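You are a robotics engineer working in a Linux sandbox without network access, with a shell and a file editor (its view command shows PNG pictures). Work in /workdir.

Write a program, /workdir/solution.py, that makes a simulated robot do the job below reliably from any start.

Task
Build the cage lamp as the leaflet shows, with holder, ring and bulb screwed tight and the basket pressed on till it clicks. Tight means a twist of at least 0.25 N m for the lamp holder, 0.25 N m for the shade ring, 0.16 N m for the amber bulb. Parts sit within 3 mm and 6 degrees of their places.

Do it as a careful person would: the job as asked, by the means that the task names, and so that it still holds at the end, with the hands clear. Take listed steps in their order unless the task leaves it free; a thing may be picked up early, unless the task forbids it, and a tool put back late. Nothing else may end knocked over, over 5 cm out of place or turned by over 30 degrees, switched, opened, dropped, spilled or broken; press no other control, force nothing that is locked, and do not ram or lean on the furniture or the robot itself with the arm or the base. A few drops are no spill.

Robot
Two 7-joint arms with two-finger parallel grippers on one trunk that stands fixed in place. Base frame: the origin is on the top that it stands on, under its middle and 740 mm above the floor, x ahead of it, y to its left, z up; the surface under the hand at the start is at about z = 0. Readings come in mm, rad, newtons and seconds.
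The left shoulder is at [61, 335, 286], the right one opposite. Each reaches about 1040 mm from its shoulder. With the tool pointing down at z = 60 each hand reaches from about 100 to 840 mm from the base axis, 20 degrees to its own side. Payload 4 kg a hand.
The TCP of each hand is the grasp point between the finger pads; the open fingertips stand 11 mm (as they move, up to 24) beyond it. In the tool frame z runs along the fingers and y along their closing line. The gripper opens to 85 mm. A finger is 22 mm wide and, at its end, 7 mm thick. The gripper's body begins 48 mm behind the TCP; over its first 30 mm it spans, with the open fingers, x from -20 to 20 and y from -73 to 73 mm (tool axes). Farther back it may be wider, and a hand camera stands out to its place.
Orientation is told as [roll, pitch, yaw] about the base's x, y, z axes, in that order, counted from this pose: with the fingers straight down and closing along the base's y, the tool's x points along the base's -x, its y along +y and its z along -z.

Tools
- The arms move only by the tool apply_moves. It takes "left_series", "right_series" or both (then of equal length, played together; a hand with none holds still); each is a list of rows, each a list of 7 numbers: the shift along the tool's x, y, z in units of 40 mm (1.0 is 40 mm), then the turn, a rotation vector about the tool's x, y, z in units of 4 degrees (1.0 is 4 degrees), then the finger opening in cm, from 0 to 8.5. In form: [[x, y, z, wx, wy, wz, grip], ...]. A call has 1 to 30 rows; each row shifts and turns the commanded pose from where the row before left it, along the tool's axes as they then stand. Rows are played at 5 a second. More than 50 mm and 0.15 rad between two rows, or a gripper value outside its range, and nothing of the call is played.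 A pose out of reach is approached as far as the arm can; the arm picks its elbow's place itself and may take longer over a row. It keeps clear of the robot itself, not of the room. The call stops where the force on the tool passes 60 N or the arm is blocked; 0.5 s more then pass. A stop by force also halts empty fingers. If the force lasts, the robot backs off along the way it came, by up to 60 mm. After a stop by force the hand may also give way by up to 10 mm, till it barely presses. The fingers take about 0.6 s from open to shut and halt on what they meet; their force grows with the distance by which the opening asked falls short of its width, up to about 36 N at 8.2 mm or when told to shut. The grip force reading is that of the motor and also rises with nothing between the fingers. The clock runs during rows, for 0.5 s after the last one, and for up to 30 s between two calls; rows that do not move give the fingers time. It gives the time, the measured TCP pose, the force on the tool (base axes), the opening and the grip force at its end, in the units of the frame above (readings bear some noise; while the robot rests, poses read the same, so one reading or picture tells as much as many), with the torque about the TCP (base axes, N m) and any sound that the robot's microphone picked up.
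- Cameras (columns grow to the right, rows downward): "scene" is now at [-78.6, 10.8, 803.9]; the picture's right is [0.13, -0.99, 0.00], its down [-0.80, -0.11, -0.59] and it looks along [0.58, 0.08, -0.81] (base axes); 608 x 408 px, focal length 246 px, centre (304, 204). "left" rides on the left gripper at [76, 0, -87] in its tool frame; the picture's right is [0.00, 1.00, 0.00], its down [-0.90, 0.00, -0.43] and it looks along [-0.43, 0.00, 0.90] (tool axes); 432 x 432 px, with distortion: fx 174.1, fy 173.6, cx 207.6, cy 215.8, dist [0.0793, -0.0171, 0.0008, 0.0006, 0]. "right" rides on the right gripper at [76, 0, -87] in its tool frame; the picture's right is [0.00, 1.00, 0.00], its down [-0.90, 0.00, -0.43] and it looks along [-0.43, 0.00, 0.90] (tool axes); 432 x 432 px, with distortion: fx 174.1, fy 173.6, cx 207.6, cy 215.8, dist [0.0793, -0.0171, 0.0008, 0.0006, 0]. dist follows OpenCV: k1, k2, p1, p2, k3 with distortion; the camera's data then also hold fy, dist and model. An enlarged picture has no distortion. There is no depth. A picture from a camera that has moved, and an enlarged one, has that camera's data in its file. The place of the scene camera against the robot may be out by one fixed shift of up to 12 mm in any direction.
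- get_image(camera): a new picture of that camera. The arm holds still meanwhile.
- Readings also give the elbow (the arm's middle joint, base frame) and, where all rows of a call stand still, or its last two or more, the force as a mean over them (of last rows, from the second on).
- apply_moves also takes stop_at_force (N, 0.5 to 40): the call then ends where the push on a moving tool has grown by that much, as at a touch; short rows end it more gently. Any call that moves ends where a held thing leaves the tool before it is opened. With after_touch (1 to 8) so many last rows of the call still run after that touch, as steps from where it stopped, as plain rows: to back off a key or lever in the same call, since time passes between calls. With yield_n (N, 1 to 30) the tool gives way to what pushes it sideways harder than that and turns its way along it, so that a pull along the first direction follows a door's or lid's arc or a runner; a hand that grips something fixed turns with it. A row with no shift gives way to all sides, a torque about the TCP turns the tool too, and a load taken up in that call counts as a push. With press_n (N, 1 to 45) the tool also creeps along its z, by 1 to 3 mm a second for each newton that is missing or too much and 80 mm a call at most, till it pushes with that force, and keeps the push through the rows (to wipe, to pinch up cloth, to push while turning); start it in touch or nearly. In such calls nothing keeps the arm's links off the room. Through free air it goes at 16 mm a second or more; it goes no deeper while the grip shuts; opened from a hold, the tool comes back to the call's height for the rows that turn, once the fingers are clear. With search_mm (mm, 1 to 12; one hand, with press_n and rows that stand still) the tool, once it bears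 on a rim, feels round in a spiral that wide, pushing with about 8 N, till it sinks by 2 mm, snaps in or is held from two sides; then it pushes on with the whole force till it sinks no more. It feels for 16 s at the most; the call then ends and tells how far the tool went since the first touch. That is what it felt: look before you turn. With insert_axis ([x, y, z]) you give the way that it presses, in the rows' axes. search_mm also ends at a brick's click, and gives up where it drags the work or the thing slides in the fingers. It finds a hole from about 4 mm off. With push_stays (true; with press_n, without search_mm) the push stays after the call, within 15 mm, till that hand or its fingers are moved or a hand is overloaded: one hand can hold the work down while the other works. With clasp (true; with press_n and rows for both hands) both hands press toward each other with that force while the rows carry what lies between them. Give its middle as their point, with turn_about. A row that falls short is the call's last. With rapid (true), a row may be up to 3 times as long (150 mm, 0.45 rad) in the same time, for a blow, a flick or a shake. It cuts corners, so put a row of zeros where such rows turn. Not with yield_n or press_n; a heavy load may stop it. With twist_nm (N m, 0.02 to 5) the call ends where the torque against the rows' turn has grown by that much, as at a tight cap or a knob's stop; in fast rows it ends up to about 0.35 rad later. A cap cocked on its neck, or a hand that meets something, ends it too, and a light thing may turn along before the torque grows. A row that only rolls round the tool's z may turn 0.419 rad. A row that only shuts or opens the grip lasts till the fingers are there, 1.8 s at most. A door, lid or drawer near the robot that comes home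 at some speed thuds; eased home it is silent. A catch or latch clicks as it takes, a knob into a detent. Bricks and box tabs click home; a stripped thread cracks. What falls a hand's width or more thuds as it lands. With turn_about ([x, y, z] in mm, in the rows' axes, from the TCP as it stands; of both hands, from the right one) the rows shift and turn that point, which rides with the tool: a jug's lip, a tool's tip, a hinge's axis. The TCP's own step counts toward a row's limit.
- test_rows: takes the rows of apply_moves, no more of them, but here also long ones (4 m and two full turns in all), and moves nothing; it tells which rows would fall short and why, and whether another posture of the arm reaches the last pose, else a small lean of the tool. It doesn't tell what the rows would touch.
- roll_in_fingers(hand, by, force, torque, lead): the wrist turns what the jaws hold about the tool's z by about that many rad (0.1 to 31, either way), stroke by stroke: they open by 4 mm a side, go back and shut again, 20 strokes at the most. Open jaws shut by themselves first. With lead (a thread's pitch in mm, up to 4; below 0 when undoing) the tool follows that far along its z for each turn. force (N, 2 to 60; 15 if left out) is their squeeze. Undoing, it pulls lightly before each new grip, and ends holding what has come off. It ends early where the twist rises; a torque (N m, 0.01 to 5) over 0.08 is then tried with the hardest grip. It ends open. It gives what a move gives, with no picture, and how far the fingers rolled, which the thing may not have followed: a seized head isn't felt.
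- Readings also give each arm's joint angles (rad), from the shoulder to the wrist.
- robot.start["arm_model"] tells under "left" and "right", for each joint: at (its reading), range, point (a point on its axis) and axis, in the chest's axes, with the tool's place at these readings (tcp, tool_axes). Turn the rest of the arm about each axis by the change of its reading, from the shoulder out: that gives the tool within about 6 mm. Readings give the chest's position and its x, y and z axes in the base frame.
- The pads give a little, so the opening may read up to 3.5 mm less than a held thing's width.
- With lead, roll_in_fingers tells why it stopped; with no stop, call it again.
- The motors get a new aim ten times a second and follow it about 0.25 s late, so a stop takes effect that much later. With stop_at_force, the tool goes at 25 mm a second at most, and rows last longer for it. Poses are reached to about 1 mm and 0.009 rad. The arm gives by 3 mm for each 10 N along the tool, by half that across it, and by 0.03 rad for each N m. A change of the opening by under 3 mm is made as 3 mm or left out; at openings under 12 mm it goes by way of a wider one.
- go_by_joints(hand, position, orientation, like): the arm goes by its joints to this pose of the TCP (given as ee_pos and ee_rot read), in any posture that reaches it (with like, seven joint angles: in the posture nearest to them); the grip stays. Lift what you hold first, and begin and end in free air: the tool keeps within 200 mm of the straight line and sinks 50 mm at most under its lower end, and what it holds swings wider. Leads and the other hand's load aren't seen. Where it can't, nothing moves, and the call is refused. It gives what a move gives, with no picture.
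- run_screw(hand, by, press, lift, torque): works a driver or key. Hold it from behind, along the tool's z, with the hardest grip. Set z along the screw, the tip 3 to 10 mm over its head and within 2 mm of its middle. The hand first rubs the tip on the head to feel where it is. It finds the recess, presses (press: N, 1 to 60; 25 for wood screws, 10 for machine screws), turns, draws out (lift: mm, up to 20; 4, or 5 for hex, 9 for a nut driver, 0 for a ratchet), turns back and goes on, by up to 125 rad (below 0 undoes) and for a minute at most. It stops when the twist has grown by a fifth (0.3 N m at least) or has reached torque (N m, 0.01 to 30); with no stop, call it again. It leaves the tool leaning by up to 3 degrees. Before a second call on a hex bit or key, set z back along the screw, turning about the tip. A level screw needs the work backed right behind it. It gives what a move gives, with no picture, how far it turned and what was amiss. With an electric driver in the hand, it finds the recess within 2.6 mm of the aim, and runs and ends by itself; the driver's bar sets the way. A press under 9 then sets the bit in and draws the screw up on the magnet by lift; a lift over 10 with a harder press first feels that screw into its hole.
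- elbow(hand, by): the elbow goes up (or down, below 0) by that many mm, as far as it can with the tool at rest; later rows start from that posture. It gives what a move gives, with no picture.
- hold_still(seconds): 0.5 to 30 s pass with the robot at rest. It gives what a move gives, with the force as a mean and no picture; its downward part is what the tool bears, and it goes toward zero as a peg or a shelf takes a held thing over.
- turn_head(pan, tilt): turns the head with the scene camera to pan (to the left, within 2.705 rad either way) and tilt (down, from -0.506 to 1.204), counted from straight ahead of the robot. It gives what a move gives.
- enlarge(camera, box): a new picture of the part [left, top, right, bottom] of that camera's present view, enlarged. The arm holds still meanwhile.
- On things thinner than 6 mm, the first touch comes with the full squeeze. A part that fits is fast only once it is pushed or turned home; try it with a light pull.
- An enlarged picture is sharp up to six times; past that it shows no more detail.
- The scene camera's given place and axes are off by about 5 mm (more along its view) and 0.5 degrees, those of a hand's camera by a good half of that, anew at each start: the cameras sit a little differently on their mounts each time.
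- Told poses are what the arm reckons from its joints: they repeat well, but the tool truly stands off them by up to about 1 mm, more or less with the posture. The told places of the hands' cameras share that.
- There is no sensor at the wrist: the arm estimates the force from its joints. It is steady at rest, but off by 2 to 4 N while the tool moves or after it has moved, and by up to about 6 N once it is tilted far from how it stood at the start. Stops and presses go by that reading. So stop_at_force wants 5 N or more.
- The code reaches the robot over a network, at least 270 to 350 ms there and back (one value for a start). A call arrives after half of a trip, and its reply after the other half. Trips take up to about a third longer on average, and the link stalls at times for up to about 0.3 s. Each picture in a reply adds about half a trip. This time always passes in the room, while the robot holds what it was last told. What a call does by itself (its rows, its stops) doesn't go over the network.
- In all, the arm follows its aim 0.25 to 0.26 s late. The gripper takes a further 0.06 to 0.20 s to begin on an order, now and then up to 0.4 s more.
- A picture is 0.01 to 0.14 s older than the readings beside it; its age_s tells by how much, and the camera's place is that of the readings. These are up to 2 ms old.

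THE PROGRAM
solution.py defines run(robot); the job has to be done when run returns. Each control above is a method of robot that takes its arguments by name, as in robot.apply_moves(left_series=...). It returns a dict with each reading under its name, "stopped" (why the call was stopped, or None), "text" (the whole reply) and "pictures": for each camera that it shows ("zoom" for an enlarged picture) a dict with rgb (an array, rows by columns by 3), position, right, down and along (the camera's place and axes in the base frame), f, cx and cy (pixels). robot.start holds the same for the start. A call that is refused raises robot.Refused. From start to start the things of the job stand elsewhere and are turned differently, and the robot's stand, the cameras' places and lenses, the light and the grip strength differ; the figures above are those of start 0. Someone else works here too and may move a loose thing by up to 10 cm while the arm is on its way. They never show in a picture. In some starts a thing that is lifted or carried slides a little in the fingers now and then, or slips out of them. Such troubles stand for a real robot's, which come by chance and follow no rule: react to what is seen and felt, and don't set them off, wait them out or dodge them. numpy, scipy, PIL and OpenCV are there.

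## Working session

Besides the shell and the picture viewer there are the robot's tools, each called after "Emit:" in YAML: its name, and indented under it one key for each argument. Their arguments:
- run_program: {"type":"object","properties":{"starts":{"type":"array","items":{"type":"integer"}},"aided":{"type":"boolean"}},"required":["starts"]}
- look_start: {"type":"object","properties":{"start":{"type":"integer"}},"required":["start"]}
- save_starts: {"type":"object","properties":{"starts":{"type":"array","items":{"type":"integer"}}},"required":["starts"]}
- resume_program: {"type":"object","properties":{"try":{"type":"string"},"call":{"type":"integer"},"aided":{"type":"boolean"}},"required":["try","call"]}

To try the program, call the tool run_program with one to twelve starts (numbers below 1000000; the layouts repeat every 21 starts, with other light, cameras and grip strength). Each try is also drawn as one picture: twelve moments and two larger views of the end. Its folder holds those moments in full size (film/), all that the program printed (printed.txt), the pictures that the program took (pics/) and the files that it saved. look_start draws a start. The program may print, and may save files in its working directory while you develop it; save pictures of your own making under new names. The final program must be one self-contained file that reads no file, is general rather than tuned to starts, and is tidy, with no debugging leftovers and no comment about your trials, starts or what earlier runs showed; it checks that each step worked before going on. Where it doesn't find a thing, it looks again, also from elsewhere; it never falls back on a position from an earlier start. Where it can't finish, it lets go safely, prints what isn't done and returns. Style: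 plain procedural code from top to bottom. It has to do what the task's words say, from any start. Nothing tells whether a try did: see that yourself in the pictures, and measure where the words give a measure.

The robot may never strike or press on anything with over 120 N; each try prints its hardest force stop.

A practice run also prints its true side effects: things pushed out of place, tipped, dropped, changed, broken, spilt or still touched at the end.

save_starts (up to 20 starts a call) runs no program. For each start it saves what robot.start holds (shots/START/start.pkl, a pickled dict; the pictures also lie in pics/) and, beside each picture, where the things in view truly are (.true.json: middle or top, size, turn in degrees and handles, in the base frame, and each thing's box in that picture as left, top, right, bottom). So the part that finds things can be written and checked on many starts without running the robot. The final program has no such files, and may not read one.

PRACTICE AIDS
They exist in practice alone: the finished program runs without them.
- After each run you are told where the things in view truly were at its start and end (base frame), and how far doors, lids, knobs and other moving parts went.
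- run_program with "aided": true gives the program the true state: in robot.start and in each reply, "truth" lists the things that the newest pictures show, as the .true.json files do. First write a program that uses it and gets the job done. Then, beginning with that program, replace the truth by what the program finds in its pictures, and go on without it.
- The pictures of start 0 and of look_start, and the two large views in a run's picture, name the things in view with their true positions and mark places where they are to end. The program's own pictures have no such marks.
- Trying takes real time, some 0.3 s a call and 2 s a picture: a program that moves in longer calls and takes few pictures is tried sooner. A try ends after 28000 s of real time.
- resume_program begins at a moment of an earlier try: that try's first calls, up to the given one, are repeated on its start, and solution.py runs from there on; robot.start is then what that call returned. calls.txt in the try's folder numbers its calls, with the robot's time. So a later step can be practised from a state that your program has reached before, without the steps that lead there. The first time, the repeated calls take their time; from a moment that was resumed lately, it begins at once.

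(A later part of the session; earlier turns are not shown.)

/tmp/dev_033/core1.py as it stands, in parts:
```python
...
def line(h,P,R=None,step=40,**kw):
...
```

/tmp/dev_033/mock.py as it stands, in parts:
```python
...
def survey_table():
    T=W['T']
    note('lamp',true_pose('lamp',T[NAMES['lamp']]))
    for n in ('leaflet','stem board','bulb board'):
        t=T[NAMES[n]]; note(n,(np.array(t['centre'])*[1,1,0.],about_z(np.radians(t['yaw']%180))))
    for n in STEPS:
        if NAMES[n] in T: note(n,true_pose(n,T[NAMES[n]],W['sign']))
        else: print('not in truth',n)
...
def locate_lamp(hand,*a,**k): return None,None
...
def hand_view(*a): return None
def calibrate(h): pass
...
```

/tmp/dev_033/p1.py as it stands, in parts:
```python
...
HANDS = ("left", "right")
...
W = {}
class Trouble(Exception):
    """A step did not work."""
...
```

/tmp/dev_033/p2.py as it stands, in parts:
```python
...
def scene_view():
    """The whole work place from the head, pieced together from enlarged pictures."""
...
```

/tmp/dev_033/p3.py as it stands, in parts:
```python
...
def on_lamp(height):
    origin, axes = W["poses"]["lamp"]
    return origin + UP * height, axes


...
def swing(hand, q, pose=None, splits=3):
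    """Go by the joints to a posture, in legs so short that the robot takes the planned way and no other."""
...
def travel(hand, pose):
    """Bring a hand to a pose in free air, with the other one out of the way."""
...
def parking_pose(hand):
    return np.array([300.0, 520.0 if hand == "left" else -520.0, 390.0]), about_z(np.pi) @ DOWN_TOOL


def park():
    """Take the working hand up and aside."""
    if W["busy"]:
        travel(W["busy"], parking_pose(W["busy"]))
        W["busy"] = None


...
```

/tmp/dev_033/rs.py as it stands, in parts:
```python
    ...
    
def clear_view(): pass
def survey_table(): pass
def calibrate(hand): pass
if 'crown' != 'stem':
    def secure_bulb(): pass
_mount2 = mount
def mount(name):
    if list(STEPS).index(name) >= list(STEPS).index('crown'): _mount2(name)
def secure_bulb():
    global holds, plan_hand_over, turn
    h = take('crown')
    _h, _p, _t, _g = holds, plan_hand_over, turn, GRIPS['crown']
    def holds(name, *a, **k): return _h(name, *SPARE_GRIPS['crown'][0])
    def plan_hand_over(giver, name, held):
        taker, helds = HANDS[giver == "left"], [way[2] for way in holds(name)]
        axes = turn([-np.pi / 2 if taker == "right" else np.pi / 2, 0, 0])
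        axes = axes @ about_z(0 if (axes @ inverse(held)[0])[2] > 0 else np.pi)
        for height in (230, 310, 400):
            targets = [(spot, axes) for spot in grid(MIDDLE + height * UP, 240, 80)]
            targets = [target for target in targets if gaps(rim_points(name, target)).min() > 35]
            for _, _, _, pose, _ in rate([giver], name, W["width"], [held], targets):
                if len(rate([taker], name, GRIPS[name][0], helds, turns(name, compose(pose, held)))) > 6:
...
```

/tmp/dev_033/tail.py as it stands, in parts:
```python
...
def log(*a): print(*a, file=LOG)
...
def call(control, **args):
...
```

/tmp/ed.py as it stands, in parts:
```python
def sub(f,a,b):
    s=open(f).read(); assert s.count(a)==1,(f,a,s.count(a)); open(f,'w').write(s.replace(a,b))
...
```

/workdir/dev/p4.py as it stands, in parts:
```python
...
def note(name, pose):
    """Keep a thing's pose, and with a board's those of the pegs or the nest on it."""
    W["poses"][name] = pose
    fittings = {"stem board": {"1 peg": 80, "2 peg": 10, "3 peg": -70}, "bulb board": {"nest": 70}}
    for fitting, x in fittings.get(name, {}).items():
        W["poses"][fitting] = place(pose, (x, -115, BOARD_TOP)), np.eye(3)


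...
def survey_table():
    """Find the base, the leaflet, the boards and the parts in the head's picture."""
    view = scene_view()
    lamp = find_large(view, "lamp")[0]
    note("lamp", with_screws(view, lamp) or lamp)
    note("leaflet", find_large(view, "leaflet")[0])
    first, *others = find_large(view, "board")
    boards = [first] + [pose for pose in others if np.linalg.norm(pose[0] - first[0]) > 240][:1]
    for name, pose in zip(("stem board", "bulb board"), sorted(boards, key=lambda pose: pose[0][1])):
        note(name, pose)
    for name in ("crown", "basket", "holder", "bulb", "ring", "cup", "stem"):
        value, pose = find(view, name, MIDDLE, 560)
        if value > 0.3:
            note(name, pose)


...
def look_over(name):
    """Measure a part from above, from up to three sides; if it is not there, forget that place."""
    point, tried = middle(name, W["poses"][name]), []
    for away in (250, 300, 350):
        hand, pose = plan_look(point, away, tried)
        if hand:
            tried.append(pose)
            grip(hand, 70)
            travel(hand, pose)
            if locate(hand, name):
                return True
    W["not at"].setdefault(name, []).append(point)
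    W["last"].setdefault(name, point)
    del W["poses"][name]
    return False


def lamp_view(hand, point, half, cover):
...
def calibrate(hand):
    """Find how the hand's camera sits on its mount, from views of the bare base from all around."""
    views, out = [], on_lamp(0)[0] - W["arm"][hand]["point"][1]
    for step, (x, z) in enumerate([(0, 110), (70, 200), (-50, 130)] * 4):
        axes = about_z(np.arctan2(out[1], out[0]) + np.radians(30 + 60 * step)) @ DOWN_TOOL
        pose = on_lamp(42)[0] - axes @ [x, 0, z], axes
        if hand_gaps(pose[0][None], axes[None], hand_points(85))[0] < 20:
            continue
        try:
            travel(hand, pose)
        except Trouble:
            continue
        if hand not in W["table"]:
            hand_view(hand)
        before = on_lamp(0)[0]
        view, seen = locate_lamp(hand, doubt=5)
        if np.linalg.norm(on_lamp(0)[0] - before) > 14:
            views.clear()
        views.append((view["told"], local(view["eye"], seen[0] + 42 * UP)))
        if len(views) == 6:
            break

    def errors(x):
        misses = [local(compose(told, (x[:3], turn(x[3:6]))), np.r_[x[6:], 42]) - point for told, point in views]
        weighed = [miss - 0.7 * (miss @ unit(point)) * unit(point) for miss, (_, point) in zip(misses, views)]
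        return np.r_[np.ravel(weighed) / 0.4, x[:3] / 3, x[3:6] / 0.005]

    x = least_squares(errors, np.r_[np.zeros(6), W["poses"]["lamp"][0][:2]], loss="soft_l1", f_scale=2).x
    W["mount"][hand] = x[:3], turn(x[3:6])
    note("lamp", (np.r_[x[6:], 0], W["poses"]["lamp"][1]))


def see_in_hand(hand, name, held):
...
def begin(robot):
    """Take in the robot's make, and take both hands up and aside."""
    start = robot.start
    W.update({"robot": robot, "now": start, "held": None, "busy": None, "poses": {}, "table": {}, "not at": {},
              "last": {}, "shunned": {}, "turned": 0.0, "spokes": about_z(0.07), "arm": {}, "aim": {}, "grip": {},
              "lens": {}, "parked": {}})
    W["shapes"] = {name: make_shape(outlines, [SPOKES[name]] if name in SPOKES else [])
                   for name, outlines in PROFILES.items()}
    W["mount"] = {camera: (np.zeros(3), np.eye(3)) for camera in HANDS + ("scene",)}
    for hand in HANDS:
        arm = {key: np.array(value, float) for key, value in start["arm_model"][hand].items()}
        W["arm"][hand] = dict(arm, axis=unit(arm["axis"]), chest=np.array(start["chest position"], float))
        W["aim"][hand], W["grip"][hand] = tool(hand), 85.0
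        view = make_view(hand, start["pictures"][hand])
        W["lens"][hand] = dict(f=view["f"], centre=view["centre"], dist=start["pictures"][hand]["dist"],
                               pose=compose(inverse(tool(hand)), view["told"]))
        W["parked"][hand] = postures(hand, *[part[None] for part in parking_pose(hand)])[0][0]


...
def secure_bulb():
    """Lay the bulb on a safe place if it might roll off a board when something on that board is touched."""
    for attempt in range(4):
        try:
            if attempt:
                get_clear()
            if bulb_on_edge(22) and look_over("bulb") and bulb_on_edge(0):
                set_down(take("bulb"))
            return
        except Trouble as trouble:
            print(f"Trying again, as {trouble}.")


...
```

```bash
cd /workdir; cat dev/p2.py; cat dev/tail.py; cat dev/mock.py; cat /tmp/ed.py
```

```text
# ---------------------------------------------------------------- pictures

def make_view(camera, raw):
    """A picture with its camera's pose, set right by what is known of the camera's mount."""
    told = (np.array(raw["position"], float),
            Rot.from_matrix(np.array([raw["right"], raw["down"], raw["along"]], float).T).as_matrix())
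    return dict(camera=camera, rgb=raw["rgb"], f=raw["f"], centre=np.array([raw["cx"], raw["cy"]]) - 0.5, told=told,
                eye=compose(told, W["mount"][camera]), clear=np.ones(raw["rgb"].shape[:2], np.uint8))


def project(view, points):
    v = local(view["eye"], np.asarray(points, float))
    return v[..., :2] / np.maximum(v[..., 2:], 1.0) * view["f"] + view["centre"]


def sample(image, pixels):
    pixels = np.clip(pixels, -9, 9999).astype(np.float32)
    flat = pixels.reshape(len(pixels), -1, 2)
    values = cv2.remap(image, flat[..., 0], flat[..., 1], cv2.INTER_LINEAR)
    return values.reshape(pixels.shape[:-1] + image.shape[2:])


def colours(rgb, floor=4):
    """Lightness, warmth and greenness of each pixel; the floor quiets the grain of dark ones."""
    r, g, b = np.moveaxis(np.log(cv2.GaussianBlur(rgb.astype(np.float32), (0, 0), 0.7) + floor), 2, 0)
    return np.dstack([(r + g + b) / 3, r - b, g - (r + b) / 2])


def table_colour(view):
    """The camera's own rendering of the wooden top, against which all colours are judged."""
    pixels = project(view, grid(np.array([380.0, 0, 0]), 400, 8))
    return np.median(sample(colours(view["rgb"]), pixels)[sample(view["clear"], pixels) > 0], 0)


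def ramp(value, none, full):
    return np.clip((value - none) / (full - none), 0, 1)


def prepare(view, close=False):
    """Add how much each pixel looks like each material, and the smoothed colours in which edges are sought.

    A close picture has the hand's shadow in it but few mixed pixels, so hue counts for more there, and white is what
    is paler than the ground at the picture's border.
    """
    light, warm, green = np.moveaxis(colours(view["rgb"]) - W["table"][view["camera"]], 2, 0)
    black = ramp(light, -0.2, -0.55) * ramp(warm, 0.3, 0.1) * ramp(warm, -0.65, -0.45)
    white = ramp(warm, -0.07, -0.13) * ramp(light, -0.6, -0.3)
    brass = ramp(warm, 0.24, 0.36) * ramp(green, -0.06, 0.0)
    amber = ramp(green + 0.04 * light - 0.04 * warm, 0.022, 0.04) * ramp(warm, -0.1, -0.04)
    wood = ramp(warm + 2 * green, 0.06, 0.14) * ramp(light, -0.5, -0.3)
    if close:
        black = np.maximum(ramp(light, -0.1, -0.5) * ramp(warm, 0, -0.1),
                           ramp(light, -0.6, -1.1) * ramp(warm, 0.4, 0.25))
        ground = (view["clear"] > 0) & (light > -0.7)
        ground[60:-60, 60:-60] = False
        pale = np.clip(np.percentile(warm[ground], 25), -0.12, -0.02) if ground.any() else -0.02
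        white = ramp(warm, pale, pale - 0.06) * ramp(light, -1.3, -0.8)
        amber = np.maximum(amber, 0.6 * brass)
    view["looks"] = np.array([black, white, brass, amber, wood], np.float32)
    view["smooth"] = cv2.GaussianBlur(colours(view["rgb"], 12) * np.float32([1, 1.5, 3]), (0, 0), 0.6)
    return view


def hand_view(hand, point=None, half=0.0):
    """A picture by a hand's camera: all of its view, or the part within half mm of a point."""
    box = [0, 0, 432, 432]
    if point is not None:
        lens = W["lens"][hand]
        v = local(compose(tool(hand), lens["pose"]), point)
        slope = v[:2] / max(v[2], 1.0)
        square = slope @ slope
        radial = 1 + lens["dist"][0] * min(square, 3) + lens["dist"][1] * min(square, 3) ** 2
        side = int(np.clip(half * lens["f"] / max(v[2], 1.0) * np.sqrt(1 + square), 36, 216))
        x, y = np.clip(slope * radial * lens["f"] + lens["centre"], side, 432 - side).astype(int)
        box = [int(x - side), int(y - side), int(x + side), int(y + side)]
    view = make_view(hand, call("enlarge", camera=hand, box=box)["pictures"]["zoom"])
    for block in hand_blocks(opening(hand))[:9]:
        hide(view, place(tool(hand), block))
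    if hand not in W["table"]:
        W["table"][hand] = table_colour(view)
    return prepare(view, point is not None)


def hide(view, points):
    """Mark the part of a picture that a convex thing covers."""
    hull = cv2.convexHull(np.round(np.clip(project(view, points), -9000, 9000)).astype(np.int32))
    cv2.fillConvexPoly(view["clear"], hull, 0)


def scene_view():
    """The whole work place from the head, pieced together from enlarged pictures."""
    view = make_view("scene", call("get_image", camera="scene")["pictures"]["scene"])
    W["table"].setdefault("scene", table_colour(view))
    size = np.array(view["rgb"].shape[1::-1])
    pixels = project(view, grid(MIDDLE + 30 * UP, 540, 20))
    low, high = np.clip(pixels.min(0), 0, size), np.clip(pixels.max(0), 0, size)
    tile = size * min(1.0, ((high - low) / size).max() / 2.8)
    scale = size[0] / tile[0]
    canvas = cv2.resize(view["rgb"], None, fx=scale, fy=scale, interpolation=cv2.INTER_LINEAR)
    f, centre = view["f"] * scale, (view["centre"] + 0.5) * scale - 0.5
    counts = np.ceil((high - low) / tile * 1.03).astype(int)
    for top in np.linspace(low[1], high[1] - tile[1], counts[1]):
        for left in np.linspace(low[0], high[0] - tile[0], counts[0]):
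            box = [int(max(v, 0)) for v in (left, top, left + tile[0], top + tile[1])]
            piece = make_view("scene", call("enlarge", camera="scene", box=box)["pictures"]["zoom"])
            ratio = f / piece["f"]
            cv2.warpAffine(piece["rgb"], np.c_[np.eye(2) * ratio, centre - piece["centre"] * ratio],
                           canvas.shape[1::-1], canvas, borderMode=cv2.BORDER_TRANSPARENT)
    view.update(rgb=canvas, f=f, centre=centre, clear=np.ones(canvas.shape[:2], np.uint8))
    return prepare(view)


# ---------------------------------------------------------------- finding things by their colours

def sheet(corner, across, up, material):
    """Template of a rectangle: points inside its border, and points just outside."""
    points = []
    for inset in (5, 25, -5, -14):
        u, v = inset / np.linalg.norm(across), inset / np.linalg.norm(up)
        frame = np.array([(u, v), (1 - u, v), (1 - u, 1 - v), (u, 1 - v), (u, v)])
        points.append(along(corner + frame @ np.array([across, up], float), 16))
    inside = np.vstack(points[:2])
    return inside, np.full(len(inside), material), np.vstack(points[2:])


def template(name, eye):
    """Points on a thing with their materials, and points just beside it, as seen from an eye in its frame."""
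    if kind(name) == "board":
        return sheet((-120, -160, BOARD_TOP), (240, 0, 0), (0, 320, 0), WOOD)
    if name == "leaflet":
        sheets = sheet((-210, -97, 2), (420, 0, 0), (0, 152, 263), WHITE), sheet((-210, -97, 2), (420, 0, 0),
                                                                                 (0, 194, 0), WHITE)
        return [np.concatenate(both) for both in zip(*sheets)]
    shape = W["shapes"][kind(name)]
    size, sight = shape["size"], unit(shape["middle"] - eye)
    screen = Rot.align_vectors([sight], [UP])[0].as_matrix()
    spots = shape["middle"] + grid(np.zeros(3), size * 1.15 + 6, min(size / 8, 3.7)) @ screen.T
    rays = spots[:, None] + unit(spots - eye)[:, None] * np.arange(-size - 6, size + 6, 1.3)[:, None]
    skin = lookup(shape["skin"], rays)
    gap = skin.min(1)
    on, beside = gap < -0.4, (gap > 2.5) & (gap < 7.5)
    inside = rays[on, (skin[on] < -0.4).argmax(1)]
    return inside, lookup(shape["paint"], inside).round().astype(int) - 1, rays[beside, skin[beside].argmin(1)]


def match(view, pattern, axes, origins, most=150):
    """For each origin, how well a template agrees with the picture, from -1 to 1."""
    inside, materials, outside = pattern
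    chance = np.random.default_rng(0)
    some = chance.permutation(len(inside))[:most]
    inside, materials, outside = inside[some], materials[some], chance.permutation(outside)[:most]
    shifts = local(view["eye"], origins).astype(np.float32)
    v = shifts[:, None] + (np.vstack([inside, outside]) @ axes.T @ view["eye"][1]).astype(np.float32)
    pixels = v[..., :2] / np.maximum(v[..., 2:], 1) * np.float32(view["f"]) + (view["centre"] + 0.5).astype(np.float32)
    x, y = pixels[..., 0].astype(np.int32), pixels[..., 1].astype(np.int32)
    height, width = view["clear"].shape
    seen = (x >= 0) & (x < width) & (y >= 0) & (y < height)
    index = np.where(seen, y * width + x, 0)
    seen &= view["clear"].ravel()[index] > 0
    looks, count = view["looks"].reshape(5, -1), len(inside)
    good = (looks[materials, index[:, :count]] * seen[:, :count]).sum(1)
    bad = (np.max([looks[m][index[:, count:]] for m in set(materials)], 0) * seen[:, count:]).sum(1)
    return (good / np.maximum(seen[:, :count].sum(1), 0.6 * count)
            - bad / np.maximum(seen[:, count:].sum(1), 0.3 * len(outside)))


def rests(name):
    """The poses in which a thing may lie with its middle over the origin; the leaflet and boards face the robot."""
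    if kind(name) in ("board", "leaflet"):
        return [(np.zeros(3), about_z(a)) for a in np.radians(np.arange(6, 180, 6))]
    poses = []
    for lean in FLAT_RESTS[name] + LEANING_RESTS.get(name, ()):
        for bearing in range(0, 360, 15 if lean > 30 else 60) if lean % 180 else (0,):
            axes = about_z(np.radians(bearing)) @ turn([0, np.radians(lean), 0])
            origin = -axes @ W["shapes"][name]["middle"]
            origin[2] = 0 if name == "lamp" else BOARD_TOP / 2 - lowest(name, (np.zeros(3), axes))
            poses.append((origin, axes))
    return poses


def tumbles(name):
    """The poses in which a part may have come to lie on other things, with its middle at the origin."""
    frames = [about_z(np.radians(bearing)) @ turn([0, np.radians(lean), 0]) for lean in range(0, 181, 20)
              for bearing in range(0, 360, 30 if lean % 180 else 360)]
    return [(-axes @ W["shapes"][name]["middle"], axes) for axes in frames]


def oddness(name, pose):
    """How much better than a usual pose this one has to match before it is believed."""
    if name == "bulb" or tilt(pose) < 0.1:
        return 0.0
    return 0.12 if tilt(pose) > (1.0 if name in ("cup", "basket") else 2.5) and name != "stem" else 0.02


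def scores(view, name, poses, spots, most=150):
    """The match of each of the poses, shifted to each of the spots."""
    mean = spots.mean(0)
    return np.array([match(view, template(name, local((origin + mean, axes), view["eye"][0])), axes, origin + spots,
                           most) for origin, axes in poses])


def rim_points(name, pose, loops=None):
    """Points on the circles of a turned thing."""
    corners = W["shapes"][kind(name)]["corners"] if loops is None else loops
    a = np.radians(np.arange(0, 360, 20))
    return place(pose, np.vstack([np.c_[r * np.cos(a), r * np.sin(a), z + 0 * a] for r, z in corners]))


def without_others(view, names):
    """The picture with the other known things marked, so that none of them is taken for these."""
    view = dict(view, clear=view["clear"].copy())
    for other, pose in W["poses"].items():
        if other == "leaflet" and other not in names:
            half, side = BLOCKS[other]
            hide(view, place(pose, [(x * 1.06, y * 1.1, z) for x in (-half, half) for y, z in side]))
        if other not in names and kind(other) in W["shapes"] and kind(other) != "peg":
            for loop in W["shapes"][kind(other)]["loops"]:
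                if loop[:, 0].max() < 60:
                    hide(view, rim_points(other, pose, loop))
    return view


def search(view, name, centre, reach, count=3, heights=()):
    """The best places for a thing within reach of a point; for each, its poses there as (match, pose), best first.

    It is sought on the top and the boards, or, with heights for its middle, lying anyhow on other things.
    """
    pitch, apart = (5, 28) if kind(name) in W["shapes"] else (12, 36)
    spots = grid(centre * [1, 1, 0], reach, pitch)
    spots = spots[spots[:, 0] > NEAREST]
    if len(heights):
        view, poses = without_others(view, (name, "lamp")), tumbles(name)
        spots = np.vstack([spots + UP * height for height in heights])
        spots = spots[gaps(spots, [name]) < W["shapes"][name]["size"]]
    else:
        view, poses = without_others(view, (name,)), rests(name)
        for other in ("lamp", "leaflet"):
            if other in W["poses"] and other != name:
                spots = spots[distance(other, W["poses"][other], spots + 10 * UP) > -8]
    if not len(spots):
        return []
    inside, materials, _ = template(name, local((poses[0][0] + spots.mean(0), poses[0][1]), view["eye"][0]))
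    hint = match(view, (inside, materials, inside[:1] + UP * 5000), poses[0][1], poses[0][0] + spots, 40)
    spots = spots[np.argsort(-hint)[:6000 if len(poses) < 30 else 3000]]
    rough = scores(view, name, poses, spots, 40).max(0)
    places = []
    for _ in range(count):
        spot = spots[rough.argmax()]
        rough[np.linalg.norm(spots - spot, axis=1) < apart] = -2
        near = grid(spot, pitch * 2, pitch / 3)
        fine = scores(view, name, poses, near)
        found = [(row.max() - oddness(name, (origin, axes)), (origin + near[row.argmax()], axes))
                 for row, (origin, axes) in zip(fine, poses)]
        places.append(sorted(found, key=lambda f: -f[0]))
    return sorted(places, key=lambda found: -found[0][0])


def nudge(view, name, pose, reach):
    """The best match within reach of a pose, and the pose there."""
    turns = (0,) if kind(name) in W["shapes"] else np.radians(np.arange(-4, 4.5))
    poses = [(pose[0], about_z(a) @ pose[1]) for a in turns]
    shifts = grid(np.zeros(3), reach, reach / 8)
    table = scores(view, name, poses, shifts, 300) - 0.03 * (np.linalg.norm(shifts, axis=1) / reach) ** 2
    i, j = np.unravel_index(table.argmax(), table.shape)
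    return table[i, j], (poses[i][0] + shifts[j], poses[i][1])


# ---------------------------------------------------------------- measuring things by their edges

def outline(shape, eye, pitch):
    """The visible edges of a turned shape from an eye in its frame: points, directions across the edge, and the
    materials that are seen before and behind it in that direction (-1 for the background)."""
    radial, bearing = np.hypot(*eye[:2]) + 1e-6, np.arctan2(eye[1], eye[0])
    rows = []
    for loop in shape["loops"]:
        runs = np.roll(loop, -1, 0) - loop
        normals = unit(runs[:, ::-1] * [1, -1])
        for i, (r, z) in enumerate(loop):
            if r > 0:
                a = np.linspace(0, 2 * np.pi, max(12, int(2 * np.pi * r / pitch)), endpoint=False)
                before, after = [n[0] * (radial * np.cos(a - bearing) - r) + n[1] * (eye[2] - z) > 0
                                 for n in (normals[i - 1], normals[i])]
                a = a[(before != after) | (before & (normals[i - 1] @ normals[i] < 0.6))]
                rows.append(np.c_[a, np.tile([r, z, 0, 1, 0], (len(a), 1))])
< truncated lines 285-390 >
... 85, axis=1))
    contrast = (np.maximum(head - around, 0) * seen[:, radii < 5].all(1)).reshape(2, -1).sum(0)
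    near = contrast.argmax() + np.arange(-8, 9)
    if contrast.max() < 0.25:
        return None
    angle = np.average(near, weights=np.maximum(contrast[near % 180] - contrast.max() / 2, 0))
    return pose[0], pose[1] @ about_z(np.radians((angle + 90) % 180 - 90))


def levelled(pose):
    """The same pose of a turned thing, with its y level."""
    axis = pose[1][:, 2]
    return pose[0], about_z(np.arctan2(axis[1], axis[0])) @ turn([0, tilt(pose), 0])


def judge(view, name, guess, aloft):
    """The pose near a guess that suits a close picture best, after its quality by edges and colours."""
    share, pose = fit(view, name, guess, [5, 5, 10 if aloft else 5, 0.2, 0.2, 0], reach=7)
    return share + 0.5 * scores(view, name, [pose], np.zeros((1, 3)))[0, 0] - oddness(name, pose), pose


def measure(view, name, guess, aloft):
    """The quality and pose of a loose part that a close picture shows near a guessed pose, on the top or aloft."""
    centre, results, tried = middle(name, guess), [judge(view, name, guess, aloft)], []
    places = search(view, name, centre, 12, 1, centre[2] + np.array([-15, 0, 15]) if aloft else ())
    for _, pose in places[0] if places else []:
        if len(tried) < 7 and all(pose[1][:, 2] @ axis < 0.96 for axis in tried):
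            tried.append(pose[1][:, 2])
            results.append(judge(view, name, pose, aloft))
    if name == "holder":  # its two ends look much alike
        results.append(judge(view, name, flipped(name, max(results, key=lambda result: result[0])[1]), aloft))
    quality, pose = max(results, key=lambda result: result[0] + 0.05 * (result is results[0]))
    if name in ("stem", "ring") and tilt(pose) > np.pi / 2:
        pose = flipped(name, pose)
    best = 0.9 * fit(view, name, pose, np.zeros(6), reach=0)[0]
    for start in [resting(view, name, pose, lean, level) for lean in np.radians(FLAT_RESTS[name])
                  for level in (0, BOARD_TOP) if abs(lean - tilt(pose)) < 0.35 and lowest(name, pose) < 20]:
        share, rests_so = fit(view, name, start, [3, 3, 0, 0, 0, 0.05], reach=3)
        if share > best:
            best, pose = share, rests_so
    pose = levelled(pose) if tilt(pose) > 1e-3 else (pose[0], np.eye(3))
    return quality, with_spokes(view, name, pose) if name in SPOKES else pose


def flipped(name, pose):
    """The pose of a part, taken from its other end."""
    return place(pose, 2 * W["shapes"][name]["middle"]), pose[1] * [1, -1, -1]


def resting(view, name, pose, lean, level):
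    """The pose in which a part that rests on a level with this lean looks most as it does in the given one."""
    axes = about_z(np.arctan2(pose[1][1, 2], pose[1][0, 2])) @ turn([0, lean, 0])
    eye, centre, rise = view["eye"][0], middle(name, pose), axes @ W["shapes"][name]["middle"]
    height = level + rise[2] - lowest(name, (np.zeros(3), axes))
    return eye + (centre - eye) * (height - eye[2]) / (centre[2] - eye[2]) - rise, axes


# ================================================================ development only
import math, pickle, copy, time, os, traceback
LOG = open('log.txt', 'w', buffering=1)
DEV = dict(n=0, truth={}, rec=None, k=0, depth=0)
TN = {'lamp': 'lamp base', 'stem': 'brass stem', 'cup': 'holder cup', 'holder': 'lamp holder', 'crown': 'cage crown', 'ring': 'shade ring', 'bulb': 'amber bulb', 'basket': 'cage basket', 'leaflet': 'cage lamp leaflet', 'stem board': 'lamp stem board', 'bulb board': 'lamp bulb board'}
def log(*a): print(*a, file=LOG)
def fm(v, d=1): return np.round(np.asarray(v, float), d).tolist()
def ps(name, pose):
    if pose is None: return 'None'
    return 'o%s m%s t%.1f h%.0f' % (fm(pose[0]), fm(middle(name, pose)), np.degrees(tilt(pose)), np.degrees(heading(pose)))
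def ts(*names):
    return ' '.join('TRUE %s %s y%s t%s' % (n, fm(t['centre'], 0), t['yaw'], t['tilt']) for n in names for t in [DEV['truth'].get(TN.get(n))] if t)
_call = call
def call(control, **args):
    DEV['n'] += 1
    try: r = _call(control, **args)
    except Trouble as e:
        log('!!', DEV['n'], control, 'REFUSED', str(e)[:250]); DEV['n'] -= 1; raise
    for t in [t for t in r.get('truth', ()) if 'yaw' in t and 'centre' in t]:
        DEV['truth'][t['name']] = t
        o = DEV.setdefault('last', {}).setdefault(t['name'], t)
        if np.abs(np.subtract(o['centre'], t['centre'])).max() > 3 or abs((o['yaw'] - t['yaw'] + 180) % 360 - 180) > 5.5:
            DEV['last'][t['name']] = t
            if t['name'] != TN.get(DEV.get('part')) and (t['name'] == 'lamp base' or math.dist(t['centre'][:2], DEV['truth'].get('lamp base', t)['centre'][:2]) > 8): log('~ moved', t['name'], o['centre'], o['yaw'], '->', t['centre'], t['yaw'], 't', t['tilt'])
    if r.get('heard'): log('~ heard', r['heard'])
    h = args.get('hand') or ('left' if 'left_series' in args else 'right' if 'right_series' in args else None)
    if h:
        ex = {k: str(v)[:120] for k, v in r.items() if k not in ('stopped', 'text', 't', 'pictures', 'truth', 'chest position', 'chest axes', 'head pan, tilt') and not k.startswith(('left_', 'right_')) and 'joints allow' not in k}
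        log(' ', DEV['n'], 't%.0f' % r['t'], control[:5], h[0], len(args.get(h + '_series', ())) or '', r[h + '_ee_pos'], fm(np.degrees(r[h + '_ee_rot'])), 'F', r[h + '_wrist_force'], 'Mz', r[h + '_moment'][2], 'w', r[h + '_gripper_width'], r[h + '_gripper_force'], fm(r[h + '_joint angles'], 2) if control[:2] == 'go' or len(args.get(h + '_series', ())) > 9 else '', 'E', fm(r[h + '_elbow'], 0), (r['stopped'] or '')[:200 if 'search_mm' in args else 70], ex or '')
    if DEV['rec'] is not None:
        q = {k: v for k, v in r.items() if k not in ('text', 'pictures')}
        if control in ('enlarge', 'get_image'): q['pictures'] = {c: dict(p, rgb=cv2.imencode('.png', p['rgb'])[1]) for c, p in r['pictures'].items()}
        DEV['rec'].append((control, args, q))
    return r
def snapshot():
    d = copy.deepcopy({k: v for k, v in W.items() if k not in ('robot', 'shapes', 'now')})
    d['now'] = {k: v for k, v in W['now'].items() if k not in ('pictures', 'text')}
    d['lamp shape'] = (W['shapes']['lamp']['outlines'], W['shapes']['lamp']['wires'])
    return d
def watch(fname, after=None, record=False, checkpoint=False):
    f = globals()[fname]
    def g(*a, **k):
        mine = record and DEV['rec'] is None
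        if mine: DEV['rec'] = []; snap = snapshot()
        short = [x for x in a if isinstance(x, (str, int, float))]
        if checkpoint: pickle.dump(snapshot(), open('W%04d.pkl' % DEV['n'], 'wb'))
        if not record or checkpoint: log('>', fname, *short, 'call', DEV['n'])
        out = None
        try:
            out = f(*a, **k)
            return out
        except Trouble as e:
            log('!!', fname, e); raise
        finally:
            tag = ''
            if mine:
                DEV['k'] += 1; tag = 'R%03d_%s' % (DEV['k'], fname)
                pickle.dump(dict(fn=fname, args=a, kw=k, W=snap, calls=DEV['rec'], truth=dict(DEV['truth'])), open(tag + '.pkl', 'wb')); DEV['rec'] = None
            if after:
                try: log('=', fname, *short, tag, after(out, *a))
                except Exception as e: log('=', fname, *short, tag, repr(e))
    globals()[fname] = g
watch('survey_table', lambda o: '\n' + '\n'.join('    %s %s %s' % (n, ps(n, p), ts(n)) for n, p in W['poses'].items() if n in TN), True)
watch('locate', lambda o, h, n: '%s %s %s' % (o, ps(n, W['poses'][n]), ts(n)), True)
watch('locate_lamp', lambda o, h, *a: '%s %s' % (o and ps('lamp', o[1]), ts('lamp')), True)
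watch('see_in_hand', lambda o, h, n, held: 'was %s now %s d%.1f world %s %s' % (fm(held[0]), o and fm(o[0]), o and np.degrees(angle_between(o[1], held[1])) or 0, o and ps(n, compose(tool(h), o)), ts(n)), True)
watch('see_on_lamp', lambda o, h, n, z: '%s %.2f %s %s' % (o, DEV['fit'][0], ps(n, DEV['fit'][1]), ts(n, 'lamp')), True)
watch('measure', lambda o, *a: '%.2f %s' % (o[0], ps(a[1], o[1])))
watch('calibrate', lambda o, h: '%s %s' % (fm(W['mount'][h][0]), fm(Rot.from_matrix(W['mount'][h][1]).as_rotvec(degrees=True), 2)))
watch('plan_take', lambda o, n, g, s: o and '%s %s z%s w%d/%d lean%d' % (o[0], fm(o[1][0]), fm(o[1][1][:, 2], 2), o[2], o[3], round(np.degrees(np.arccos(np.clip(-o[4][1][2, 2], -1, 1))))))
for _n in ('mount', 'screw', 'put_on', 'take', 'set_down', 'hand_over'): watch(_n, checkpoint=True)
for _n in ('secure_bulb', 'look_over', 'seek', 'press_home', 'get_clear'): watch(_n)
_fit, _mount, _tighten, _put_on, _play = fit, mount, tighten, put_on, play
def fit(*a, **k):
    DEV['fit'] = _fit(*a, **k); return DEV['fit']
def mount(name):
    DEV['part'] = name; return _mount(name)
def put_on(hand):
    o = _put_on(hand); log('= put_on', o, 'underside %.1f' % underside(hand)); return o
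def play(hand, poses, *a, **k):
    r = _play(hand, poses, *a, **k); DEV.setdefault('mz', []).append(r[hand + '_moment'][2]); return r
def tighten(hand, name):
    DEV['mz'] = []; log('> tighten', name, 'turned %.0f' % np.degrees(W['turned']), 'call', DEV['n']); o = _tighten(hand, name)
    log('= tighten', o, 'turned %.0f' % np.degrees(W['turned']), 'call', DEV['n'], 'Fz', W['now'][hand + '_wrist_force'][2], ' '.join('%d' % round(m * 100) for m in DEV['mz'][1:])); return o
def restore(robot, path):
    d = pickle.load(open(path, 'rb')); W.update(d); W.update(robot=robot, now=robot.start); W.setdefault('last', {})
    W['shapes'] = {n: make_shape(o, [SPOKES[n]] if n in SPOKES else []) for n, o in PROFILES.items()}
    W['shapes']['lamp'] = make_shape(*W.pop('lamp shape')); DEV['n'] = int(path[-8:-4])
_seek = seek
def seek(name):
    DEV['seeks'] = DEV.get('seeks', 0) + 1
    if DEV['seeks'] > 3: raise SystemExit('too many seeks')
    return _seek(name)
_run = run
def run(robot):
    try: _run(robot)
    except SystemExit as e: print(e)
    except Exception:
        log(traceback.format_exc()); raise
# kinematic dry run of the planner on the 21 layouts
exec(open('/workdir/dev/off.py').read()); exec(open('/workdir/dev/p3.py').read()); exec(open('/workdir/dev/p4.py').read())
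def truth(s):
    d={}
    for c in ['scene','left','right']:
        for t in json.load(open(f'/workdir/shots/{s}/pics/000_{c}.true.json'))['things']: d[t['name']]=t
    return d
class Rb:
    class Refused(Exception): pass
    def __init__(self,s):
        self.start=pickle.load(open(f'/workdir/shots/{s}/start.pkl','rb')); self.now={k:v for k,v in self.start.items() if k not in('pictures',)}; self.now['stopped']=None; self.t=0; self.cmd={}
    def setq(self,h,q):
        _,_,p,R=chain(h,q); self.now=dict(self.now); n=self.now; n[h+'_joint angles']=q; n[h+'_ee_pos']=p[0]; n[h+'_ee_rot']=Rot.from_matrix(R[0]@DOWN_TOOL).as_euler('xyz'); self.cmd[h]=(p[0],R[0])
    def ik(self,h,P,Rt,q):
        lo,hi=W['arm'][h]['range'].T
        for it in range(12):
            pts,axs,p,R=chain(h,q)
            e=np.r_[(P-p[0])/300,Rot.from_matrix(Rt@R[0].T).as_rotvec()]
            if np.linalg.norm(e)<1e-4: break
            J=np.c_[np.cross(axs[0],p[0]-pts[0])/300,axs[0]].T
            q=np.clip(q+J.T@np.linalg.solve(J@J.T+5e-4*np.eye(6),e),lo,hi)
        if np.linalg.norm(e)>0.01: print('   SHORT',h,np.round(e,3),q.round(2))
        return q
    def go_by_joints(self,hand,position,orientation,like):
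        q=self.ik(hand,np.array(position),Rot.from_euler('xyz',orientation).as_matrix()@DOWN_TOOL,np.array(like))
        self.t+=np.abs(q-self.now[hand+'_joint angles']).max()/0.33+1; self.setq(hand,q); return self.now
    def turn_head(self,**k): return self.now
    def apply_moves(self,**k):
        h='left' if 'left_series' in k else 'right'; rows=np.array(k[h+'_series']); assert 1<=len(rows)<=30
        p,R=self.cmd.get(h) or tool(h); q=np.array(self.now[h+'_joint angles'])
        for r in rows:
            assert np.linalg.norm(r[:3])*40<=50 and (np.linalg.norm(r[3:6])*4<=8.59 or (np.abs(r[3:5]).max()<1e-6 and abs(r[5])*4<24)),r
            assert 0<=r[6]<=8.5
            p=p+R@r[:3]*40; R=R@turn(np.radians(r[3:6]*4)); q=self.ik(h,p,R,q)
        self.setq(h,q); self.t+=len(rows)*.2+.9
        self.now[h+'_gripper_width']=max(rows[-1,6]*10,W['gw']-.5 if 'gw' in W else 0)
        self.now[h+'_moment']=[0,0,.6]; self.now['heard']='snap'; self.now['stopped']=None
        return self.now
def true_pose(name,t,sign=1):
    c=np.array(t['centre'],float); y=np.radians(t['yaw'] or 0)
    if name=='lamp': return c*[1,1,0],about_z(y)
    if name=='leaflet' or 'board' in name: return None
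    if t['tilt']<3: ax=about_z(y)
    else: ax=about_z(y+sign*np.pi/2)@turn([0,np.radians(t['tilt']),0])
    o=c-ax@SH[name]['middle']
    lo=lowest(name,(o,ax)); 
    if t['tilt']<3 or lo<0: o[2]+=(9 if lo>5 else 0)-lo
    return o,ax
def survey_table():
    T=W['T']
    note('lamp',true_pose('lamp',T[NAMES['lamp']]))
    for n in ('leaflet','stem board','bulb board'):
        t=T[NAMES[n]]; note(n,(np.array(t['centre'])*[1,1,0.],about_z(np.radians(t['yaw']%180))))
    for n in STEPS:
        if NAMES[n] in T: note(n,true_pose(n,T[NAMES[n]],W['sign']))
        else: print('not in truth',n)
def locate(hand,name): return True
def locate_lamp(hand,*a,**k): return None,None
def with_spokes(v,n,p): return p
def see_in_hand(hand,name,held): return held
def see_on_lamp(hand,name,h): return True
def hand_view(*a): return None
def calibrate(h): pass
def seek(n): raise SystemExit('seek '+n)
def feel(hand,position,force=7):
    if W['held']:
        name,held=W['held']; pose=compose((position,W['aim'][hand][1]),held)
        if np.linalg.norm(pose[0][:2]-W['poses']['lamp'][0][:2])<10: position=position+UP*max(0,STEPS[name][1]-pose[0][2])
        else: position=position+UP*12
    line(hand,position,speed=25,stop_at_force=7); return True
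_ap=approach
def approach(*a):
    o=_ap(*a); W['gw']=o[3]; return o
_take=take
def take(name):
    W['cur']=name; t0=time.process_time(); h=_take(name); n,held=W['held']
    out.append('%s:%s%d(w%d,%.0fs)'%(name,h[0],round(np.degrees(np.arccos(np.clip(-held[1][2,2],-1,1)))),W['taken from'][1]-W['width'],time.process_time()-t0)); return h
_sd=set_down
def set_down(h):
    n=W['held'][0]; _sd(h); p=W['poses'][n]; out.append('-> %s t%d'%(p[0].round().astype(int).tolist(),np.degrees(tilt(p))))
_begin=begin
def dry(s,sign=1):
    global out,begin
    out=[]; W.clear(); r=Rb(s)
    def begin(robot): _begin(robot); W['T']=truth(s); W['sign']=sign
    t0=time.time(); run(r); print(s,sign,'sim %d cpu %d'%(r.t,time.time()-t0),' '.join(out),flush=True)
if __name__=='__main__':
    for a in sys.argv[1:]: dry(abs(int(a)),-1 if a[0]=='-' else 1)
def sub(f,a,b):
    s=open(f).read(); assert s.count(a)==1,(f,a,s.count(a)); open(f,'w').write(s.replace(a,b))
def between(f,a,b,new):
    s=open(f).read(); i=s.index(a); j=s.index(b,i); open(f,'w').write(s[:i]+new+s[j:])
p1,p2,p3,p4=['/workdir/dev/p%d.py'%i for i in (1,2,3,4)]
```

```bash
cd /workdir; cat > /tmp/e1.py <<'EOF'
exec(open('/tmp/ed.py').read())
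sub(p4,'''    """Find the base, the leaflet, the boards and the parts in the head's picture."""
    view = scene_view()
''','''    """Find the base, the leaflet, the boards and the parts in the head's picture."""
    view = scene_view()
    W["poses"].clear()
''')
sub(p4,'''    """Find how the hand's camera sits on its mount, from views of the bare base from all around."""
''','''    """Find how the hand's camera sits on its mount, from views of the bare base; returns how many it got."""
''')
sub(p4,'''        try:
            travel(hand, pose)
        except Trouble:
            continue
        if hand not in W["table"]:
            hand_view(hand)
        before = on_lamp(0)[0]
        view, seen = locate_lamp(hand, doubt=5)
        if np.linalg.norm''','''        before = on_lamp(0)[0]
        try:
            travel(hand, pose)
            if hand not in W["table"]:
                hand_view(hand)
            view, seen = locate_lamp(hand, doubt=5)
        except Trouble:
            continue
        if np.linalg.norm''')
sub(p4,'''    note("lamp", (np.r_[x[6:], 0], W["poses"]["lamp"][1]))
''','''    note("lamp", (np.r_[x[6:], 0], W["poses"]["lamp"][1]))
    return len(views)
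''')
sub(p4,'''    """Take in the robot's make, and take both hands up and aside."""
''','''    """Take in the robot's make."""
''')
sub(p4,'''def clear_view():
    for hand in HANDS:
        line(hand, np.r_[W["aim"][hand][0][:2], 390.0])
        swing(hand, W["parked"][hand], parking_pose(hand))
    call("turn_head", pan=0.0, tilt=0.95)
''','''def clear_view():
    """Take both hands up and aside."""
    for hand in HANDS:
        line(hand, np.r_[W["aim"][hand][0][:2], 390.0])
        swing(hand, W["parked"][hand], parking_pose(hand))


def get_bearings():
    """Survey the table and gauge the hands' cameras; if something is not found, start over with the head turned."""
    for pan, dip in ((0.0, 0.95), (0.4, 0.85), (-0.4, 0.85)):
        try:
            park()
            call("turn_head", pan=pan, tilt=dip)
            survey_table()
            if max([calibrate(hand) for hand in HANDS]) < 3:
                raise Trouble("the hands' cameras do not find the base")
            return
        except Trouble as trouble:
            print(f"Looking again, as {trouble}.")
    raise Trouble("the work place could not be made out")
''')
sub(p4,'''        survey_table()
        for hand in HANDS:
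            calibrate(hand)
        secure_bulb()
''','''        get_bearings()
        secure_bulb()
''')
sub(p4,'''    except Trouble as trouble:
        print(f"Stopped, as''','''    except Exception as trouble:
        print(f"Stopped, as''')
sub('/workdir/dev/tail.py','''            log('!!', fname, e); raise
''','''            log('!!', fname, e); raise
        except Exception:
            log('!! BUG', traceback.format_exc()); raise
''')
sub('/workdir/dev/mock.py','def calibrate(h): pass','def calibrate(h): return 6')
EOF
python3 /tmp/e1.py; cat dev/rs.py mkrs.sh; cat dev/off.py | head -50; ls shots | tr '\n' ' '
```

```text
def begin(robot):
    restore(robot, '/workdir/runs/029_start174/W%04d.pkl' % 236)
    
def clear_view(): pass
def survey_table(): pass
def calibrate(hand): pass
if 'crown' != 'stem':
    def secure_bulb(): pass
_mount2 = mount
def mount(name):
    if list(STEPS).index(name) >= list(STEPS).index('crown'): _mount2(name)
def secure_bulb():
    global holds, plan_hand_over, turn
    h = take('crown')
    _h, _p, _t, _g = holds, plan_hand_over, turn, GRIPS['crown']
    def holds(name, *a, **k): return _h(name, *SPARE_GRIPS['crown'][0])
    def plan_hand_over(giver, name, held):
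        taker, helds = HANDS[giver == "left"], [way[2] for way in holds(name)]
        axes = turn([-np.pi / 2 if taker == "right" else np.pi / 2, 0, 0])
        axes = axes @ about_z(0 if (axes @ inverse(held)[0])[2] > 0 else np.pi)
        for height in (230, 310, 400):
            targets = [(spot, axes) for spot in grid(MIDDLE + height * UP, 240, 80)]
            targets = [target for target in targets if gaps(rim_points(name, target)).min() > 35]
            for _, _, _, pose, _ in rate([giver], name, W["width"], [held], targets):
                if len(rate([taker], name, GRIPS[name][0], helds, turns(name, compose(pose, held)))) > 6:
                    return pose
    h = hand_over(h)
    holds, plan_hand_over = _h, _p
    spot = free_spots(h, 'crown')[0]
    o = rate([h], 'crown', 3, [W['held'][1]], turns('crown', (spot + 55 * UP, turn([np.pi, 0, 0]))))
    travel(h, (o[0][3][0] + 60 * UP, o[0][3][1])); line(h, o[0][3][0], speed=30); let_go(h, 25)
    park()
    W['poses']['crown'] = (spot * [1, 1, 0], np.eye(3))
_mount3 = mount
def mount(name):
    if name in ('crown',): _mount3(name)
#!/bin/bash
# mkrs.sh run_folder call part [python after restore]
cd /workdir; cat > dev/rs.py <<EOF


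def begin(robot):
    restore(robot, '/workdir/runs/$1/W%04d.pkl' % $2)
    $4
def clear_view(): pass
def survey_table(): pass
def calibrate(hand): pass
if '$3' != 'stem':
    def secure_bulb(): pass
_mount2 = mount
def mount(name):
    if list(STEPS).index(name) >= list(STEPS).index('$3'): _mount2(name)
EOF
./mk.sh tail rs
import pickle,glob,sys,time,json
exec(open('/workdir/dev/p1.py').read()); exec(open('/workdir/dev/p2.py').read())
def fresh():
    W.clear(); W.update(mount={c:(np.zeros(3),np.eye(3)) for c in HANDS+('scene',)},table={},last={},poses={},shapes=SH)
SH={n:make_shape(o,[SPOKES[n]] if n in SPOKES else []) for n,o in PROFILES.items()}
NAMES={'lamp':'lamp base','stem':'brass stem','cup':'holder cup','holder':'lamp holder','crown':'cage crown','ring':'shade ring','bulb':'amber bulb','basket':'cage basket','leaflet':'cage lamp leaflet','stem board':'lamp stem board','bulb board':'lamp bulb board'}
def tile(ims,cols,out='/tmp/m.png'):
    ims=list(ims); h=max(i.shape[0] for i in ims); w=max(i.shape[1] for i in ims)
    M=np.zeros(((len(ims)+cols-1)//cols*h,cols*w,3),np.uint8)
    for k,i in enumerate(ims): M[k//cols*h:k//cols*h+i.shape[0],k%cols*w:k%cols*w+i.shape[1]]=i
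    cv2.imwrite(out,M)
def overlay(view,name,pose,im=None,col=(0,255,0)):
    if im is None: im=np.ascontiguousarray(view['rgb'][:,:,::-1]); im[view['clear']==0]=np.minimum(im[view['clear']==0],215)+np.uint8([40,0,0])
    if pose is None: return im
    if kind(name) in W['shapes']: P,_,S=outline(W['shapes'][kind(name)],local(pose,view['eye'][0]),max(1.0,6*np.linalg.norm(pose[0]-view['eye'][0])/view['f']))
    else: P=template(name,None)[0]; S=np.zeros((len(P),2))
    for u,sd in zip(project(view,place(pose,P)),S):
        if np.abs(u).max()<3000: cv2.circle(im,tuple(np.round(u*16).astype(int)),8,col if sd[0]!=sd[1] else (0,0,255),-1,cv2.LINE_AA,4)
    return im
def maps(view):
    L=view['looks']; cols=np.array([[255,0,0],[255,255,255],[0,0,255],[0,255,255],[0,90,0]],float)
    return np.clip(np.einsum('kij,kc->ijc',L,cols),0,255).astype(np.uint8)
0 1 10 11 12 13 14 15 16 17 18 19 2 20 21 22 3 4 42 5 6 7 8 9 
```

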